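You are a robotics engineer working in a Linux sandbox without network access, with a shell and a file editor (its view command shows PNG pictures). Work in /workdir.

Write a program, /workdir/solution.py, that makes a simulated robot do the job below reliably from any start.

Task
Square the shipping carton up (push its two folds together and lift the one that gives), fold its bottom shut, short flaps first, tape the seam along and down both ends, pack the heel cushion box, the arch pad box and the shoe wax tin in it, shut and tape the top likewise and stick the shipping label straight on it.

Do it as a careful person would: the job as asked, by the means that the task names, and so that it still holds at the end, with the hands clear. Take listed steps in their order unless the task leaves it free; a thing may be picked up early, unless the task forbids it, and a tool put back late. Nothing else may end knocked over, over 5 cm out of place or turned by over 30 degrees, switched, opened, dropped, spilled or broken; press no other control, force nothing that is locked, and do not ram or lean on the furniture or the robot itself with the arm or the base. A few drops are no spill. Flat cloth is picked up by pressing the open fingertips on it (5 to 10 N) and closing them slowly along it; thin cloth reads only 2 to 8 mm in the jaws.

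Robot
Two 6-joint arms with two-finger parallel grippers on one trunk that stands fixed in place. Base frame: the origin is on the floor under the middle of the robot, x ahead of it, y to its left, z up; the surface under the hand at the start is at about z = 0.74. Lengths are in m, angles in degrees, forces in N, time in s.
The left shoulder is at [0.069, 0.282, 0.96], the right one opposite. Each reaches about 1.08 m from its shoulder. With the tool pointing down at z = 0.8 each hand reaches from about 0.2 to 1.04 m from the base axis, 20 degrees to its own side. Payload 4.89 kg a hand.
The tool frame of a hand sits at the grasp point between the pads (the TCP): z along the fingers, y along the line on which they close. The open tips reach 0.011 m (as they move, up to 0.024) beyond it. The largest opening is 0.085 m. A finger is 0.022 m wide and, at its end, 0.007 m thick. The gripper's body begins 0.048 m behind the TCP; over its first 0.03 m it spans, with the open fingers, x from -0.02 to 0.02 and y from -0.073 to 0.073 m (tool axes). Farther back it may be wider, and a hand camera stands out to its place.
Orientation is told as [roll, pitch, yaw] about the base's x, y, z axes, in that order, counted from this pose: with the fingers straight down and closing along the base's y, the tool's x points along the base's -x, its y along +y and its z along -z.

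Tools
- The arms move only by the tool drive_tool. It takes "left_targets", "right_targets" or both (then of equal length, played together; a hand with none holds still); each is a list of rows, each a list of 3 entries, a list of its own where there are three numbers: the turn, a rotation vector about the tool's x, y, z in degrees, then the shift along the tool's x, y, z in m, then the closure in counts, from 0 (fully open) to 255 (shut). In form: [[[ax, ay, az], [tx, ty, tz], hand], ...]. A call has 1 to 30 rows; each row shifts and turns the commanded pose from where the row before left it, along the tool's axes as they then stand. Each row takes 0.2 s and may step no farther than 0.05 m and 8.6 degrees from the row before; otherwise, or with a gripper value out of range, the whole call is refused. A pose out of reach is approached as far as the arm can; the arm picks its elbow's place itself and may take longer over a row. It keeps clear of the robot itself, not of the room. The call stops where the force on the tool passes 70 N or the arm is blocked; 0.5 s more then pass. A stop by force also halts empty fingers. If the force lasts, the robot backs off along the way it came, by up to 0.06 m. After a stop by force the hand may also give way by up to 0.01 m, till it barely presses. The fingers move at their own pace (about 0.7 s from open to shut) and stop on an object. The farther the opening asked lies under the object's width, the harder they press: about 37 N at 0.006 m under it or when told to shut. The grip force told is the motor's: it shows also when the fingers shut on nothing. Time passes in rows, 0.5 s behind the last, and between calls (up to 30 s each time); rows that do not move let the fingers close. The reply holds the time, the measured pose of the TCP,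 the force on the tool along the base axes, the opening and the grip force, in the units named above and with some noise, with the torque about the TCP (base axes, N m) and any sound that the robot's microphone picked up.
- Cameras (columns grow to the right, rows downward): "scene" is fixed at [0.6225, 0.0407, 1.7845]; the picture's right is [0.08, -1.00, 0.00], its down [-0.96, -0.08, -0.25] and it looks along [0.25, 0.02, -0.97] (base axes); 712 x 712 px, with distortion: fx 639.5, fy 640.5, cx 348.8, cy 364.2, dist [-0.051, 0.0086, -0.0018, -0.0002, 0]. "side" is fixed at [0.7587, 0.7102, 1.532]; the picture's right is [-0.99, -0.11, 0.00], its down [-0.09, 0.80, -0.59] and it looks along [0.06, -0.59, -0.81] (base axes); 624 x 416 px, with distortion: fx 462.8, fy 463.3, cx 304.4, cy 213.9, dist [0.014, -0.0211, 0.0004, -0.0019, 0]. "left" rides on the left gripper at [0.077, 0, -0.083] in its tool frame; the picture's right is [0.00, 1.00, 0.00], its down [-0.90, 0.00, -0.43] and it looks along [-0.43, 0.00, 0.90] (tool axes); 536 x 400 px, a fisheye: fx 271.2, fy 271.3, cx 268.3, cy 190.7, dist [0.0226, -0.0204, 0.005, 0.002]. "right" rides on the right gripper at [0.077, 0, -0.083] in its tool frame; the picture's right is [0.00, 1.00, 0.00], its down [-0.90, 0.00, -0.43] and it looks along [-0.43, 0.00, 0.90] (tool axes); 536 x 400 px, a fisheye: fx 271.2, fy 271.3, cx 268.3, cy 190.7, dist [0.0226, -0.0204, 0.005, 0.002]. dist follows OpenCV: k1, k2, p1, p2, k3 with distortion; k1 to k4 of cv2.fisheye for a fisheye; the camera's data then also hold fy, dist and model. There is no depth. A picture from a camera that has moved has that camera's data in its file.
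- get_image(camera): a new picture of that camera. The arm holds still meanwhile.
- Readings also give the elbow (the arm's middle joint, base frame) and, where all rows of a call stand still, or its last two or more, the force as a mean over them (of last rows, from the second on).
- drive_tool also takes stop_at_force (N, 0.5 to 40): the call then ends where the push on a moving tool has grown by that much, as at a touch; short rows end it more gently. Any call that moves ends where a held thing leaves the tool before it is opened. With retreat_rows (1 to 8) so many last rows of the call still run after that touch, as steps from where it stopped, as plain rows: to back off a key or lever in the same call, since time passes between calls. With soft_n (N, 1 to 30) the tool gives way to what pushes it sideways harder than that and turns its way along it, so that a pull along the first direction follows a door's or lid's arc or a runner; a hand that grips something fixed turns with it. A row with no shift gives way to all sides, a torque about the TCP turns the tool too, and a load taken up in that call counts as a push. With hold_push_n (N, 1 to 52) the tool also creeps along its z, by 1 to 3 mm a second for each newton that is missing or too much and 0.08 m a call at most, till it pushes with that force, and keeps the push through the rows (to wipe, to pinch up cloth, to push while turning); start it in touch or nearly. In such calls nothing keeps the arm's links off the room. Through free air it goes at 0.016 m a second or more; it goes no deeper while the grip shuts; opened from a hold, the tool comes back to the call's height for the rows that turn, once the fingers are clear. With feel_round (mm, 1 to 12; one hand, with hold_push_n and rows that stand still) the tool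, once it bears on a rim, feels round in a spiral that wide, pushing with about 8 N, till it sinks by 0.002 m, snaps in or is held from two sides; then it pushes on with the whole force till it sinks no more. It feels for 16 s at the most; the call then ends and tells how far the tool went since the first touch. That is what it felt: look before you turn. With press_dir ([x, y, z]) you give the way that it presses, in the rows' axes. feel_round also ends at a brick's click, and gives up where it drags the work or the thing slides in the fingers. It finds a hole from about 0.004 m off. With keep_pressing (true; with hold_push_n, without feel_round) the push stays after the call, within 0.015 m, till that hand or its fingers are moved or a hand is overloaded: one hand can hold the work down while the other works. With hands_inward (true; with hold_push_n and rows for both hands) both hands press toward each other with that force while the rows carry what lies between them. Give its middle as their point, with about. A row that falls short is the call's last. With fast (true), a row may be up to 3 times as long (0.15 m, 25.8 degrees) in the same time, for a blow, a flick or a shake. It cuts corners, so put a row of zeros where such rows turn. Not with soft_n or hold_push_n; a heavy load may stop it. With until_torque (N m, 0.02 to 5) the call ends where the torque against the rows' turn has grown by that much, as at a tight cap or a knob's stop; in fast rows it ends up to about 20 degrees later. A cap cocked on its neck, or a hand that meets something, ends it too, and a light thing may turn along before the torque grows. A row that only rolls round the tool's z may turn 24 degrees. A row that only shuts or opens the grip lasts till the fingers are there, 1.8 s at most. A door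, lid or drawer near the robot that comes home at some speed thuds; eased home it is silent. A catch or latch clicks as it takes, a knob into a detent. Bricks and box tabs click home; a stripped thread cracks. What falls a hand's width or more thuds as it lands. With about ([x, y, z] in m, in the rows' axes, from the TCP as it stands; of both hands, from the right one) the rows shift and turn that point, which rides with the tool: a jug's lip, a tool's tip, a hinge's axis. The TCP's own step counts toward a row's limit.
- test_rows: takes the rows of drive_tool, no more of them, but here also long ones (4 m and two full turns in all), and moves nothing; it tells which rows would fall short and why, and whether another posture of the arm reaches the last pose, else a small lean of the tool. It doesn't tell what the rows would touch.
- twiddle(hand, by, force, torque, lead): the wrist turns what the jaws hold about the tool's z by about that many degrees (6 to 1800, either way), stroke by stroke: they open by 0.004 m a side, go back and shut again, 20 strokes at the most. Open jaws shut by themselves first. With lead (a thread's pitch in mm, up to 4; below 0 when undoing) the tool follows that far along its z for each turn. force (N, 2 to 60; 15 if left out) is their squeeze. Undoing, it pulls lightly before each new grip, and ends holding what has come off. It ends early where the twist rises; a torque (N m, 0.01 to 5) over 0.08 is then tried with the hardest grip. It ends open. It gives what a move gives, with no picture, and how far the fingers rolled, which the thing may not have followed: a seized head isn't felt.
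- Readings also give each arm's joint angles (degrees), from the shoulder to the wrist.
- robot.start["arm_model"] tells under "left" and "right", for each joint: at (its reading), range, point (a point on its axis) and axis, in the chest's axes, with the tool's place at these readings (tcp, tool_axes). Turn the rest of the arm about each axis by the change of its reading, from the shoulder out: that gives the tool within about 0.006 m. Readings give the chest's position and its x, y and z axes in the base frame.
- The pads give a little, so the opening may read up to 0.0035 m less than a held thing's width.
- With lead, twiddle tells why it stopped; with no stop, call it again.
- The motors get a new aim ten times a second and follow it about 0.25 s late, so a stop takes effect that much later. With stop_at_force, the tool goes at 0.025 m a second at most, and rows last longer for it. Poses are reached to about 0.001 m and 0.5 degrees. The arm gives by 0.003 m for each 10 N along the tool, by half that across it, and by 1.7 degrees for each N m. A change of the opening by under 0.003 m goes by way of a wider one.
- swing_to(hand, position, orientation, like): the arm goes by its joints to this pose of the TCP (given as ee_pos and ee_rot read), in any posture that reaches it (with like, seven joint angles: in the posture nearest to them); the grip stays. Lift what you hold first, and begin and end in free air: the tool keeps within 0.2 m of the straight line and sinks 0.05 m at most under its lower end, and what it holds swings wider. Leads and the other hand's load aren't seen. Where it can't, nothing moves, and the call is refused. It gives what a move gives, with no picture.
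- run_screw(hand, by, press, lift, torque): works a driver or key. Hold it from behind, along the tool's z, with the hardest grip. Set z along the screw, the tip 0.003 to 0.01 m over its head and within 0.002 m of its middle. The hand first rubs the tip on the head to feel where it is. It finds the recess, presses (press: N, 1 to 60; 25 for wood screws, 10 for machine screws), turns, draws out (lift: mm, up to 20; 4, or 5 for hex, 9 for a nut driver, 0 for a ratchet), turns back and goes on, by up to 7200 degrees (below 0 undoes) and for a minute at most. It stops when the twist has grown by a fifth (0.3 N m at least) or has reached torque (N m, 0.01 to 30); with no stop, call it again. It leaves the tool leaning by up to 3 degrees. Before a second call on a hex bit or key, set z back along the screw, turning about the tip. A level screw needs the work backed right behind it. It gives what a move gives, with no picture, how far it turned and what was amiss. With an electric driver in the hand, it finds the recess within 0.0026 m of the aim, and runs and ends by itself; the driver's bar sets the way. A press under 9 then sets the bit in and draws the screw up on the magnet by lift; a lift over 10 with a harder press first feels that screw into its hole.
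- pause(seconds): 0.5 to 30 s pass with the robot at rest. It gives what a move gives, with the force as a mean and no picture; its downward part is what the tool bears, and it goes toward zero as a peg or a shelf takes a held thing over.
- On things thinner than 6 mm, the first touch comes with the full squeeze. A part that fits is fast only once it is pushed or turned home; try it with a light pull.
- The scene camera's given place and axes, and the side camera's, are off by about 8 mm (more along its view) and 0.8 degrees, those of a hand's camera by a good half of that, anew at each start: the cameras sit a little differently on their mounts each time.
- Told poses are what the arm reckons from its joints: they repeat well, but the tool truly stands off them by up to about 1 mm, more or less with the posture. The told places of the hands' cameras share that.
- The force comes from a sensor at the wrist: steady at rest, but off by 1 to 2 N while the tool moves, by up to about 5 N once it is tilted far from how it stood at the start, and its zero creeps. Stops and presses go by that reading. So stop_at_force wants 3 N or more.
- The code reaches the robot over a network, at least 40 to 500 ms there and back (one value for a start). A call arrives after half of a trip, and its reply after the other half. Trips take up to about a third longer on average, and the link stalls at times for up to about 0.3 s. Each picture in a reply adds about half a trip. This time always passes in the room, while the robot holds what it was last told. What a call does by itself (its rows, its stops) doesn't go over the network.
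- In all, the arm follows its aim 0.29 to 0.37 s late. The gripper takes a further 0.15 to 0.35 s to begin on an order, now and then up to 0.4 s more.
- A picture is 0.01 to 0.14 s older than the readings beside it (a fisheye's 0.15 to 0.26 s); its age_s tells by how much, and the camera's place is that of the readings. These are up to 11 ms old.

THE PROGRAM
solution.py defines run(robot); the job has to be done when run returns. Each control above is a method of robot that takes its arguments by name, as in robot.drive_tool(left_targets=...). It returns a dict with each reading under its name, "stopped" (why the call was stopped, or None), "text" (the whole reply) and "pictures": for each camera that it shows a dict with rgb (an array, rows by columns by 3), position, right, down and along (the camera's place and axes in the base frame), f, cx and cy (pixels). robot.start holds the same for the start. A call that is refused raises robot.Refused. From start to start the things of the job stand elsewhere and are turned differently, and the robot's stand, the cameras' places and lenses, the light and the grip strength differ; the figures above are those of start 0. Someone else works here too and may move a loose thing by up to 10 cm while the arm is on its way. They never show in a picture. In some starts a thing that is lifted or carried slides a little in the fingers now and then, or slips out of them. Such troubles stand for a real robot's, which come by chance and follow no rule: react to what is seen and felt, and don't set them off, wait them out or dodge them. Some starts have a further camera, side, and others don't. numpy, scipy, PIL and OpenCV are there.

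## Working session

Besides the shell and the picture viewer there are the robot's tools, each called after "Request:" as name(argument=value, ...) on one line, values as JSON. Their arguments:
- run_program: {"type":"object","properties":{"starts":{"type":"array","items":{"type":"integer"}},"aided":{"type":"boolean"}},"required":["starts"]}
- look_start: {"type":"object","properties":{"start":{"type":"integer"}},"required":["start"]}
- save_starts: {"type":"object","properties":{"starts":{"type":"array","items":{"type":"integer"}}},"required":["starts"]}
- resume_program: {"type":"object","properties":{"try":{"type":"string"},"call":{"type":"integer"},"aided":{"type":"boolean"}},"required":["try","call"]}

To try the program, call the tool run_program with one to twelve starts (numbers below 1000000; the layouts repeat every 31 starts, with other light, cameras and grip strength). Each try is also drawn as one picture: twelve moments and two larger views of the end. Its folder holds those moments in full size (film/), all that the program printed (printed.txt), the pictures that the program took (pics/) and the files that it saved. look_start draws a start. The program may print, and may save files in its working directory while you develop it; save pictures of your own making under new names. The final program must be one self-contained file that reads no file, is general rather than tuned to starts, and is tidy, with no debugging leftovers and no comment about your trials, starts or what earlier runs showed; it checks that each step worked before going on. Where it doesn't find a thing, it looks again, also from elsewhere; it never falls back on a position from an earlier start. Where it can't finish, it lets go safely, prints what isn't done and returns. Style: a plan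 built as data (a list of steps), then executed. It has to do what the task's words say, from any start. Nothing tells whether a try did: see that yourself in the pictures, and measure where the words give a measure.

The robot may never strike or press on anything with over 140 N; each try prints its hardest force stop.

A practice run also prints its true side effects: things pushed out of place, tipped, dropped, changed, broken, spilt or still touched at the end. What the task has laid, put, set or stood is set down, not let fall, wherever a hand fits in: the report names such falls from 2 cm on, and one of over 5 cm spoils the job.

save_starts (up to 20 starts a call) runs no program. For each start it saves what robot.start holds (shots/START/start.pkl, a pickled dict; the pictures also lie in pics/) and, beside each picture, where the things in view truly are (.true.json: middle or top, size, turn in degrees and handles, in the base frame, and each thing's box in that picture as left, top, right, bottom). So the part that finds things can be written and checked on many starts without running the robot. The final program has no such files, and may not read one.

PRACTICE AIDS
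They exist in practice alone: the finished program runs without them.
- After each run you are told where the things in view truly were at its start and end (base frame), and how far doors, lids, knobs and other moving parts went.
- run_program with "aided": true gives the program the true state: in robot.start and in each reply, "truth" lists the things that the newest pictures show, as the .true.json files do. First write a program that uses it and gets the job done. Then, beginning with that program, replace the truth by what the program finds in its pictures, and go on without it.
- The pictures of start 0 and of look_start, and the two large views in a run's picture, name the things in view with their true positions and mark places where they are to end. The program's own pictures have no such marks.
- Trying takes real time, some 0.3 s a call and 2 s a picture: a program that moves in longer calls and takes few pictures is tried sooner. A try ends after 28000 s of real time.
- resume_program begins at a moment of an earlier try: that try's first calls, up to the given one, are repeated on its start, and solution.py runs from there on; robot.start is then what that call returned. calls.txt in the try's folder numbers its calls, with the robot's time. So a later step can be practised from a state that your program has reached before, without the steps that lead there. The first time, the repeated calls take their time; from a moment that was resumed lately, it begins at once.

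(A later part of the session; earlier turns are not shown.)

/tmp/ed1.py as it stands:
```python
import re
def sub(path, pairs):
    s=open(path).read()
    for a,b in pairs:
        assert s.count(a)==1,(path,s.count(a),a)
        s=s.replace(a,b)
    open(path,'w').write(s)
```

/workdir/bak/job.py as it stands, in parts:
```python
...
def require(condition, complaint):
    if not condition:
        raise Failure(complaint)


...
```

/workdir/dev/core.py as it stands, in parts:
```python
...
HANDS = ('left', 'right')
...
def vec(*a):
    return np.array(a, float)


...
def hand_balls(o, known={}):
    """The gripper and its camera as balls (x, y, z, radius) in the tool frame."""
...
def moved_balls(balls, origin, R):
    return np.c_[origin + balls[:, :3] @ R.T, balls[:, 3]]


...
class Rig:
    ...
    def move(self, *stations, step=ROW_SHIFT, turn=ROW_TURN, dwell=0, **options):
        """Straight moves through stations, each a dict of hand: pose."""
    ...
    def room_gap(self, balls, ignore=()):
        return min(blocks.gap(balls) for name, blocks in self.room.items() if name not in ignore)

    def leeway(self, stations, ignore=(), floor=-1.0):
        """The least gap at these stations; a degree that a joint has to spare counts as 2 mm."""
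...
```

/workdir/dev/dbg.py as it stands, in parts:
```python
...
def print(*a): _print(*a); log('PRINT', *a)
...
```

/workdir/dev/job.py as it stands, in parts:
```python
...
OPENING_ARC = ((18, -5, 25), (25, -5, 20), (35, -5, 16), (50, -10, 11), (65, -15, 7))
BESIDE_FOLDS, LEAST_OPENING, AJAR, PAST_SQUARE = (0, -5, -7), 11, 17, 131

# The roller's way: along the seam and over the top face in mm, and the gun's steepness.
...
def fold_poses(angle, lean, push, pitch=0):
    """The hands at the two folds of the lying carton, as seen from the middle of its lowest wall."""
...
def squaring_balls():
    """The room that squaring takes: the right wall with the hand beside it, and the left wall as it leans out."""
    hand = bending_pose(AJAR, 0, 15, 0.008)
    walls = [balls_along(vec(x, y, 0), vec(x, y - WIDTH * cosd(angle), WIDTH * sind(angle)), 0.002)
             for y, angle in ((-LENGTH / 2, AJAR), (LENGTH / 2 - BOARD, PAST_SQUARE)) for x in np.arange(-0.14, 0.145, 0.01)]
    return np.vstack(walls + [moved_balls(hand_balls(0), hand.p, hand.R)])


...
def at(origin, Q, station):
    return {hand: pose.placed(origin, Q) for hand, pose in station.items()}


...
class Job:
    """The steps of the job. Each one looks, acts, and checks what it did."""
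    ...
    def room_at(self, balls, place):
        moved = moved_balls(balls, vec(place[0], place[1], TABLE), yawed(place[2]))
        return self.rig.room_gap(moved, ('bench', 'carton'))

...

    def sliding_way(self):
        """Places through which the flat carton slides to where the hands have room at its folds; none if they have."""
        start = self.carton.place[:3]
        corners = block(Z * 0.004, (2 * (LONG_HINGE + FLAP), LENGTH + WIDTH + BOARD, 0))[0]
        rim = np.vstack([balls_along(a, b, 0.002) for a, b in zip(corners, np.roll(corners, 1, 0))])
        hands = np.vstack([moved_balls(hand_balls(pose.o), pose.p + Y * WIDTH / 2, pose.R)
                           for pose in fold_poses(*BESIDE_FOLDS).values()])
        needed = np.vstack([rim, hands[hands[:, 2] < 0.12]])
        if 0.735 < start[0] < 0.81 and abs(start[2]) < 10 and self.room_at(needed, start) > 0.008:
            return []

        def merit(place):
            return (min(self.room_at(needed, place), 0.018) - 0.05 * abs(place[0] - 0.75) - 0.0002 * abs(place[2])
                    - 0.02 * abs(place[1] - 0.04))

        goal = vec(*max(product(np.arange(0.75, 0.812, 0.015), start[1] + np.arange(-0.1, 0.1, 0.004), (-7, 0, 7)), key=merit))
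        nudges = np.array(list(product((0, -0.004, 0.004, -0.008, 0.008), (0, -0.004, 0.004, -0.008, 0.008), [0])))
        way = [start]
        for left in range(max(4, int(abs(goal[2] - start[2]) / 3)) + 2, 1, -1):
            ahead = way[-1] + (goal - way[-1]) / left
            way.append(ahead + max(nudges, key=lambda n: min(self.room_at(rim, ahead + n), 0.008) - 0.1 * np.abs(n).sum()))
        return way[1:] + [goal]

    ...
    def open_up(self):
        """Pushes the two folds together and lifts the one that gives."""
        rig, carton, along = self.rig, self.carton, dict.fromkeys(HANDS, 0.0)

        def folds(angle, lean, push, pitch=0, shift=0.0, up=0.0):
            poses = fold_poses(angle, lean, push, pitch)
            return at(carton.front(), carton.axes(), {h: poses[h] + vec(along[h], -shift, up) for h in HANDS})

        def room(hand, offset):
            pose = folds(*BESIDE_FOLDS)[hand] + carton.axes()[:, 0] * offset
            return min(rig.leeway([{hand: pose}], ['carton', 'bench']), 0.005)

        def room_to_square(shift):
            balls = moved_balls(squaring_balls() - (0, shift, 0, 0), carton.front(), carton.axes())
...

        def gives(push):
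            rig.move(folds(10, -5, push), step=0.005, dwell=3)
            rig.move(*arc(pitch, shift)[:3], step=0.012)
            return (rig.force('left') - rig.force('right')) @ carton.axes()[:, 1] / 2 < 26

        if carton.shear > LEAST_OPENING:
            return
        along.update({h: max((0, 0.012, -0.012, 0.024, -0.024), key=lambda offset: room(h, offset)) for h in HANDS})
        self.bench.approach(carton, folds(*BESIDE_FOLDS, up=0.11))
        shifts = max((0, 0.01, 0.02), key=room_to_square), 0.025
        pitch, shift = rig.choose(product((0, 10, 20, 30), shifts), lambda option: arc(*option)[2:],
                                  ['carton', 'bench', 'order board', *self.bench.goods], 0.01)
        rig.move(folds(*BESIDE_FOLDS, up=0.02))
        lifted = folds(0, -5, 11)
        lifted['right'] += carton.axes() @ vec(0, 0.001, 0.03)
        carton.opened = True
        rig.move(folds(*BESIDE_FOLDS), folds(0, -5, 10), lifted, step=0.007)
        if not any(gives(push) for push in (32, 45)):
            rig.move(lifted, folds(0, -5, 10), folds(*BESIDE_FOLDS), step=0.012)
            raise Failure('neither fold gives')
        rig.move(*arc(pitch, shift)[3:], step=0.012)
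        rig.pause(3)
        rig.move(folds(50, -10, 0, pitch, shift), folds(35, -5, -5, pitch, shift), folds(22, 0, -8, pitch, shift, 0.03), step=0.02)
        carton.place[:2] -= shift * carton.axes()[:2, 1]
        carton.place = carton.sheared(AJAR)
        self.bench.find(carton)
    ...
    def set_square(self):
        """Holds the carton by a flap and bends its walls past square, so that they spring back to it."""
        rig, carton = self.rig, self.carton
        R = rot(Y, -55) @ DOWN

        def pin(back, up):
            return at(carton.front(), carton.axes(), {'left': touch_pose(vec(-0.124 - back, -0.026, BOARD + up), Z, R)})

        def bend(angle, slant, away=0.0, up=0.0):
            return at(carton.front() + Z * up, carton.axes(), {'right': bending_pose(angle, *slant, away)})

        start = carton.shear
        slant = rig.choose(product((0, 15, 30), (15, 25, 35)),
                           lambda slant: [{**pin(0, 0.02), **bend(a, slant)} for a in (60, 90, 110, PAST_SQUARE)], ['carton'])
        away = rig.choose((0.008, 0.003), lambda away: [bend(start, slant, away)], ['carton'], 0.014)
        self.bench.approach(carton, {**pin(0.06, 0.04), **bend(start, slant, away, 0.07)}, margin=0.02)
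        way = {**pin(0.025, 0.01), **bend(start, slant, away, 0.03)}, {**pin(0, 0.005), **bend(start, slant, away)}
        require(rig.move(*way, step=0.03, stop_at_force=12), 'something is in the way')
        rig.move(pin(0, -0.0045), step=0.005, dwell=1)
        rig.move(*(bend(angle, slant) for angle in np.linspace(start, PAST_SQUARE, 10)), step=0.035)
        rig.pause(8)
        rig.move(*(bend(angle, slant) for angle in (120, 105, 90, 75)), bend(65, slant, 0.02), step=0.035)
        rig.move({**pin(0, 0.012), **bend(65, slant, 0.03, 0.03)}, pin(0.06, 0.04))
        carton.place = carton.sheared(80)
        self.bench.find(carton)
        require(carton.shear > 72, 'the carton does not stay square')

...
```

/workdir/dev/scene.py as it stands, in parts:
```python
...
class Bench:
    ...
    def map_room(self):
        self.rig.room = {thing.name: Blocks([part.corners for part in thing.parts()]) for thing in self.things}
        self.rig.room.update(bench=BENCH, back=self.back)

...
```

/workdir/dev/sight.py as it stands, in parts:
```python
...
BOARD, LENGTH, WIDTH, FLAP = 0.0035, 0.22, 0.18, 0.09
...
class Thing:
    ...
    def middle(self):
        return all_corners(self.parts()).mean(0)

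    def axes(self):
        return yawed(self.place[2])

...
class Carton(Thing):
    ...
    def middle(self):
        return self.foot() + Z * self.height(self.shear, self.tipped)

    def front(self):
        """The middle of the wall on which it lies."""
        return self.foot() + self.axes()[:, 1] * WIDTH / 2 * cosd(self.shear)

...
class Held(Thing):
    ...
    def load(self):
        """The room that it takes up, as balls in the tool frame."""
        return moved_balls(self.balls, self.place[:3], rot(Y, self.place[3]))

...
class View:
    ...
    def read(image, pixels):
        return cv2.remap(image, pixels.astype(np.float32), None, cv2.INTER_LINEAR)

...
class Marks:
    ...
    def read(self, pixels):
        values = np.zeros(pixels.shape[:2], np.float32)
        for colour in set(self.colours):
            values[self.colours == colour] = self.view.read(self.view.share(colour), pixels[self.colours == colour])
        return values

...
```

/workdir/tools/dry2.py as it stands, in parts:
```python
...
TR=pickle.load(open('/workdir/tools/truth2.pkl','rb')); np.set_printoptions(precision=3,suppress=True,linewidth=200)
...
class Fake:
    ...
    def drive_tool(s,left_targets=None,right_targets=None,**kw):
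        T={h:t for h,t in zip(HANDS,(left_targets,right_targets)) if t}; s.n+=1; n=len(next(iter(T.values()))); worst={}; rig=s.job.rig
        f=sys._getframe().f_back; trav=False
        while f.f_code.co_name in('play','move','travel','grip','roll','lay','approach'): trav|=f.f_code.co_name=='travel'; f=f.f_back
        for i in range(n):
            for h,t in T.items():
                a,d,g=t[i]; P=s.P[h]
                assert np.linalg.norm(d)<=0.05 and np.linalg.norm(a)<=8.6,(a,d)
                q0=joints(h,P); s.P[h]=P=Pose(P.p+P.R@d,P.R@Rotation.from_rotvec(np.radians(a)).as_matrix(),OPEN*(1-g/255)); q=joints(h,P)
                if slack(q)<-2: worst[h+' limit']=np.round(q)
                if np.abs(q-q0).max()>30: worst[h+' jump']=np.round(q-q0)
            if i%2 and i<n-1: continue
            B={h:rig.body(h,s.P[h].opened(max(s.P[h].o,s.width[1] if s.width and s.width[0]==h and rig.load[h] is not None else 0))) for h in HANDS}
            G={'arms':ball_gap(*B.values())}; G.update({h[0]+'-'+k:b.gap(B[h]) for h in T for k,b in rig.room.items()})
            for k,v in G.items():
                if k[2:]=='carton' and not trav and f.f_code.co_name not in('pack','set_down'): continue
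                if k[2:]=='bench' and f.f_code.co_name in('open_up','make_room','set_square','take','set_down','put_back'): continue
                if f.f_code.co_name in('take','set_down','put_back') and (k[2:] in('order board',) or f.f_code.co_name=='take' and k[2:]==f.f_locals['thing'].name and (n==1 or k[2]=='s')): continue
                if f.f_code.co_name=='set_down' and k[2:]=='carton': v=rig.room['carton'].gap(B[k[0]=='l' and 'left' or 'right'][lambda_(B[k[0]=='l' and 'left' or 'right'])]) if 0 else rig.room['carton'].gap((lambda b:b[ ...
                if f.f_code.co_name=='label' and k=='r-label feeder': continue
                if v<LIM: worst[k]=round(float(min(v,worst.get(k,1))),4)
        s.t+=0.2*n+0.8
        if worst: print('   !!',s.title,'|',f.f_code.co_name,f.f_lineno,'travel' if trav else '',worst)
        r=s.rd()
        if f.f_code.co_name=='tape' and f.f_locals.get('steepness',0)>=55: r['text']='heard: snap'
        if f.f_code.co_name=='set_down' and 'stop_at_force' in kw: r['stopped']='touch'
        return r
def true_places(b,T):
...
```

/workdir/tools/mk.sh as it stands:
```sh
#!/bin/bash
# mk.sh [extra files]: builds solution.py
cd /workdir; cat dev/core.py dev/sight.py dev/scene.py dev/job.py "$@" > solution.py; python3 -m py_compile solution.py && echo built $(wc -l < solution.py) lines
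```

```bash
cd /workdir && cat > /tmp/q3.py <<'E'
import sys
sys.argv=sys.argv[:1]
src=open('/workdir/tools/dry2.py').read().split("if __name__")[0]
exec(src)
for s in range(31):
    st=pickle.load(open(f'/workdir/shots/{s}/start.pkl','rb')); F=Fake(st); F.job=job=Job(F); F.title=''
    if not true_places(job.bench,TR[s]): continue
    c=job.carton; rig=job.rig; t=time.process_time()
    w=job.sliding_way(); t=time.process_time()-t
    if w: c.place[:3]=w[-1]
    job.bench.map_room()
    P=at(c.front(),c.axes(),fold_poses(*BESIDE_FOLDS)); out=''
    for h in HANDS:
        r=lambda a: min(rig.leeway([{h:P[h]+c.axes()[:,0]*a}],['carton','bench']),0.005)
        a=max((0,0.012,-0.012,0.024,-0.024),key=r); out+=' %s %3.0f %3.0f'%(h[0],a*1e3,1e3*rig.leeway([{h:P[h]+c.axes()[:,0]*a}],['carton','bench']))
    g=[min(rig.room_gap(moved_balls(squaring_balls()-(0,sh,0,0),c.front(),c.axes()),['carton','bench','order board']),0.01) for sh in (0,0.01,0.02)]
    print('%2d'%s,len(w),c.place[:3],out,'sq %.0f'%(max(g)*1e3),'cpu %.1f'%t)
E
python3 /tmp/q3.py > /tmp/before.txt
python3 - <<'E'
exec(open('/tmp/ed1.py').read().split('\nsub(')[0])
sub('dev/job.py',[
("BESIDE_FOLDS, LEAST_OPENING, AJAR, PAST_SQUARE = (0, -5, -7), 11, 17, 131\n",
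 "BESIDE_FOLDS, ALONG_FOLDS = (0, -5, -7), (0, 0.012, -0.012, 0.024, -0.024)\nLEAST_OPENING, AJAR, PAST_SQUARE = 11, 17, 131\n"),
('''    def sliding_way(self):
''','''    def spot_at_fold(self, hand, place):
        """The room that a hand finds beside a fold of the flat carton, and how far from the fold's middle."""
        pose = fold_poses(*BESIDE_FOLDS)[hand]
        balls = moved_balls(hand_balls(pose.o), pose.p + Y * WIDTH / 2, pose.R)
        balls = balls[balls[:, 2] < 0.12]
        return max((min(self.room_at(balls + (along, 0, 0, 0), place), 0.018) - 0.15 * abs(along), along) for along in ALONG_FOLDS)

    def sliding_way(self):
'''),
('''        hands = np.vstack([moved_balls(hand_balls(pose.o), pose.p + Y * WIDTH / 2, pose.R)
                           for pose in fold_poses(*BESIDE_FOLDS).values()])
        needed = np.vstack([rim, hands[hands[:, 2] < 0.12]])
        if 0.735 < start[0] < 0.81 and abs(start[2]) < 10 and self.room_at(needed, start) > 0.008:
            return []

        def merit(place):
            return (min(self.room_at(needed, place), 0.018) - 0.05 * abs(place[0] - 0.75) - 0.0002 * abs(place[2])
                    - 0.02 * abs(place[1] - 0.04))

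        goal = vec(*max(product(np.arange(0.75, 0.812, 0.015), start[1] + np.arange(-0.1, 0.1, 0.004), (-7, 0, 7)), key=merit))
''','''
        def room(place):
            gap = self.room_at(rim, place)
            return gap if gap < 0 else min(gap, *(self.spot_at_fold(hand, place)[0] for hand in HANDS))

        def merit(place):
            return room(place) - 0.05 * abs(place[0] - 0.75) - 0.0002 * abs(place[2]) - 0.02 * abs(place[1] - 0.04)

        if 0.735 < start[0] < 0.81 and abs(start[2]) < 10 and room(start) > 0.008:
            return []
        goal = vec(*max(product(np.arange(0.75, 0.812, 0.015), start[1] + np.arange(-0.1, 0.1, 0.004), (-7, 0, 7)), key=merit))
'''),
('''        rig, carton, along = self.rig, self.carton, dict.fromkeys(HANDS, 0.0)
''','''        rig, carton = self.rig, self.carton
        along = {hand: self.spot_at_fold(hand, carton.place)[1] for hand in HANDS}
'''),
('''        def room(hand, offset):
            pose = folds(*BESIDE_FOLDS)[hand] + carton.axes()[:, 0] * offset
            return min(rig.leeway([{hand: pose}], ['carton', 'bench']), 0.005)

''',''),
('''        along.update({h: max((0, 0.012, -0.012, 0.024, -0.024), key=lambda offset: room(h, offset)) for h in HANDS})
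''',''),
('''        rig.move(folds(*BESIDE_FOLDS, up=0.02))
        lifted''','''        require(rig.move(folds(*BESIDE_FOLDS), stop_at_force=8), 'something is in the way')
        lifted'''),
('''        rig.move(folds(*BESIDE_FOLDS), folds(0, -5, 10), lifted, step=0.007)
''','''        rig.move(folds(0, -5, 10), lifted, step=0.007)
'''),
])
E
sed -i 's/^        a=max((0,0.012.*key=r);/        a=job.spot_at_fold(h,c.place)[1];/' /tmp/q3.py; python3 /tmp/q3.py > /tmp/after.txt; paste /tmp/before.txt /tmp/after.txt | sed 's/  */ /g'
```

```text
 0 6 [ 0.765 0.024 -7. ] l 0 19 r 0 32 sq 10 cpu 0.4	 0 6 [ 0.765 0.024 -7. ] l 0 19 r 0 32 sq 10 cpu 0.6
 1 0 [0.788 0.03 0. ] l 0 51 r 0 28 sq 10 cpu 0.0	 1 0 [0.788 0.03 0. ] l 0 51 r 0 28 sq 10 cpu 0.0
 2 0 [ 0.788 -0.02 0. ] l 0 43 r 0 28 sq 10 cpu 0.0	 2 0 [ 0.788 -0.02 0. ] l 0 43 r 0 28 sq 10 cpu 0.0
 3 0 [ 0.788 -0.07 0. ] l 0 11 r 0 28 sq 10 cpu 0.0	 3 0 [ 0.788 -0.07 0. ] l -12 19 r 0 28 sq 10 cpu 0.0
 4 0 [ 0.788 -0.07 0. ] l 0 43 r 0 28 sq 10 cpu 0.0	 4 0 [ 0.788 -0.07 0. ] l 0 43 r 0 28 sq 10 cpu 0.0
 5 6 [0.75 0.072 0. ] l 0 37 r 0 20 sq 10 cpu 0.4	 5 0 [0.788 0.08 0. ] l -24 22 r 0 28 sq 10 cpu 0.0
 6 6 [ 0.765 -0.074 0. ] l 0 17 r 0 24 sq 10 cpu 0.4	 6 0 [ 0.788 -0.07 0. ] l -24 13 r 0 28 sq 10 cpu 0.0
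 7 6 [0.75 0.041 0. ] l 0 78 r 0 64 sq 10 cpu 0.4	 7 6 [0.75 0.041 0. ] l 0 78 r 0 64 sq 10 cpu 1.2
 8 7 [0.75 0.041 0. ] l 0 26 r 0 64 sq 10 cpu 0.4	 8 7 [0.75 0.041 0. ] l 0 26 r 0 64 sq 10 cpu 0.9
 9 6 [ 0.765 -0.066 0. ] l 0 20 r 0 19 sq 10 cpu 0.4	 9 6 [ 0.765 -0.066 0. ] l 0 20 r 0 19 sq 10 cpu 0.7
10 6 [ 0.75 -0.061 0. ] l 0 21 r 0 73 sq 10 cpu 0.4	10 0 [ 0.76 -0.045 3. ] l -24 22 r 0 81 sq 10 cpu 0.0
11 6 [0.75 0.027 0. ] l 0 36 r 0 21 sq 10 cpu 0.4	11 6 [0.75 0.027 0. ] l 0 36 r 0 21 sq 10 cpu 0.8
12 7 [ 0.75 -0.022 0. ] l 0 20 r 0 72 sq 10 cpu 0.4	12 7 [ 0.75 -0.022 0. ] l 0 20 r 0 72 sq 10 cpu 1.2
13 6 [ 0.81 -0.073 7. ] l 0 19 r 0 21 sq 10 cpu 0.4	13 6 [ 0.75 -0.065 -7. ] l 0 15 r 12 18 sq 10 cpu 0.7
14 6 [0.75 0.072 0. ] l 0 92 r 0 20 sq 10 cpu 0.4	14 6 [0.75 0.072 0. ] l 0 92 r 0 20 sq 10 cpu 1.2
15 0 [0.788 0.08 0. ] l 0 64 r 0 28 sq 10 cpu 0.0	15 0 [0.788 0.08 0. ] l 0 64 r 0 28 sq 10 cpu 0.0
16 11 [ 0.75 -0.053 0. ] l 0 44 r 0 34 sq 10 cpu 0.5	16 11 [ 0.75 -0.053 0. ] l 0 44 r 0 34 sq 10 cpu 0.8
17 6 [ 0.75 -0.025 0. ] l 0 19 r 0 36 sq 10 cpu 0.4	17 6 [ 0.75 -0.025 0. ] l 0 19 r 0 36 sq 10 cpu 1.0
18 6 [0.75 0.17 0. ] l 0 60 r 0 20 sq 10 cpu 0.4	18 6 [0.75 0.17 0. ] l 0 60 r 0 20 sq 10 cpu 1.0
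19 7 [0.795 0.01 0. ] l -24 -1 r 12 8 sq 2 cpu 0.4	19 7 [0.81 0.018 0. ] l 24 7 r 12 25 sq 4 cpu 0.4
20 6 [0.75 0.042 0. ] l 0 7 r 0 11 sq 1 cpu 0.4	20 6 [0.75 0.042 0. ] l -24 11 r 0 11 sq 1 cpu 0.6
21 6 [ 0.75 -0.028 0. ] l 0 74 r 0 20 sq 10 cpu 0.4	21 6 [ 0.75 -0.028 0. ] l 0 74 r 0 20 sq 10 cpu 0.7
22 11 [0.75 0.062 0. ] l 0 83 r 0 26 sq 10 cpu 0.4	22 11 [0.75 0.062 0. ] l 0 83 r 0 26 sq 10 cpu 1.4
23 0 [ 0.747 0.088 -7. ] l 0 65 r 0 52 sq 10 cpu 0.0	23 0 [ 0.747 0.088 -7. ] l 0 65 r 0 52 sq 10 cpu 0.0
24 6 [ 0.765 0.2 -7. ] l 0 33 r 0 18 sq 10 cpu 0.4	24 6 [ 0.765 0.2 -7. ] l 0 33 r 0 18 sq 10 cpu 0.9
25 0 [ 0.788 -0.02 0. ] l 0 65 r 0 28 sq 10 cpu 0.0	25 0 [ 0.788 -0.02 0. ] l 0 65 r 0 28 sq 10 cpu 0.0
26 9 [0.75 0.041 0. ] l 0 27 r 0 37 sq 10 cpu 0.4	26 9 [0.75 0.041 0. ] l 0 27 r 0 37 sq 10 cpu 1.1
27 6 [ 0.75 -0.007 0. ] l 0 18 r 0 10 sq -0 cpu 0.4	27 6 [ 0.75 -0.011 0. ] l 0 18 r 24 14 sq -3 cpu 0.7
28 6 [0.81 0.143 0. ] l 0 16 r 0 9 sq 10 cpu 0.4	28 6 [0.81 0.139 0. ] l 0 19 r 24 17 sq 8 cpu 0.5
29 15 [ 0.75 -0.003 0. ] l 0 36 r 0 40 sq 10 cpu 0.5	29 15 [ 0.75 -0.003 0. ] l 0 36 r 0 40 sq 10 cpu 1.1
30 6 [ 0.75 -0.069 -7. ] l 0 29 r 0 18 sq 10 cpu 0.4	30 6 [ 0.75 -0.069 -7. ] l 0 29 r 0 18 sq 10 cpu 0.6
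```

```bash
cd /workdir && python3 - <<'E'
exec(open('/tmp/ed1.py').read().split('\nsub(')[0])
sub('dev/job.py',[
("BESIDE_FOLDS, ALONG_FOLDS = (0, -5, -7), (0, 0.012, -0.012, 0.024, -0.024)\nLEAST_OPENING, AJAR, PAST_SQUARE = 11, 17, 131\n",
 "BESIDE_FOLDS, LEAST_OPENING, AJAR, PAST_SQUARE = (0, -5, -7), 11, 17, 131\n\n# Spots along a fold, from its middle, and the most that the room at each of them counts for.\nFOLD_SPOTS = ((0, 0.018), (0.012, 0.007), (-0.012, 0.007), (0.024, 0.006), (-0.024, 0.006))\n"),
('''        return max((min(self.room_at(balls + (along, 0, 0, 0), place), 0.018) - 0.15 * abs(along), along) for along in ALONG_FOLDS)
''','''        return max((min(self.room_at(balls + (along, 0, 0, 0), place), most), along) for along, most in FOLD_SPOTS)
'''),
])
E
python3 /tmp/q3.py > /tmp/after.txt; paste /tmp/before.txt /tmp/after.txt | sed 's/  */ /g; s/cpu [0-9.]*//g' | awk -F'\t' '{a=$1;b=$2; gsub(/ /,"",a); gsub(/ /,"",b); if(a!=b) print}'; grep -a "FAIL\|open_up\|set_square\|make_room\|gives" /tmp/dryall.txt | head
```

```text
19 7 [0.795 0.01 0. ] l -24 -1 r 12 8 sq 2 	19 7 [0.81 0.022 0. ] l 24 7 r 0 16 sq 1 
27 6 [ 0.75 -0.007 0. ] l 0 18 r 0 10 sq -0 	27 6 [ 0.75 -0.011 0. ] l 0 18 r 12 8 sq -3 
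   !! push the folds together and lift one | gives 1323  {'l-bench': 0.0015}
   !! push the folds together and lift one | gives 1324  {'l-bench': 0.0015}
   !! push the folds together and lift one | gives 1323  {'l-bench': 0.0015}
   !! push the folds together and lift one | gives 1324  {'l-bench': 0.0015}
   !! push the folds together and lift one | gives 1323  {'l-bench': 0.0015}
   !! push the folds together and lift one | gives 1324  {'l-bench': 0.0015}
   !! push the folds together and lift one | gives 1323  {'l-bench': 0.0015}
   !! push the folds together and lift one | gives 1324  {'l-bench': 0.0015}
   !! push the folds together and lift one | gives 1323  {'l-bench': 0.0015}
   !! push the folds together and lift one | gives 1324  {'l-bench': 0.0015}
```

```bash
cd /workdir && sed -i 's/shifts = max((0, 0.01, 0.02), key=room_to_square), 0.025/shifts = max(np.linspace(0, 0.02, 5), key=room_to_square), 0.025/' dev/job.py && sed -i "s/'open_up','make_room','set_square','take'/'open_up','gives','make_room','set_square','take'/" tools/dry2.py && python3 tools/dry2.py 19 27 | cut -c1-150 | grep -v "tape gun\|l-carton\|label feeder" ; tools/mk.sh dev/dbg.py
```

```text
== start 19
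   flat [ 0.853  0.022 16.   ] -> [array([0.81 , 0.022, 0.   ])] work [0.735 0.025]
   !! put the gun back | put_back 1566 travel {'r-carton': 0.0005}
   calls 193 pics 119 sim 658 cpu 26.3
== start 27
   flat [ 0.843 -0.039  3.   ] -> [array([ 0.75 , -0.011,  0.   ])] work [ 0.735 -0.02 ]
      choose set the carton square 0.003 0.004
   !! put the gun back | put_back 1566 travel {'r-carton': 0.0022}
   calls 194 pics 119 sim 659 cpu 26.3
built 2042 lines
```

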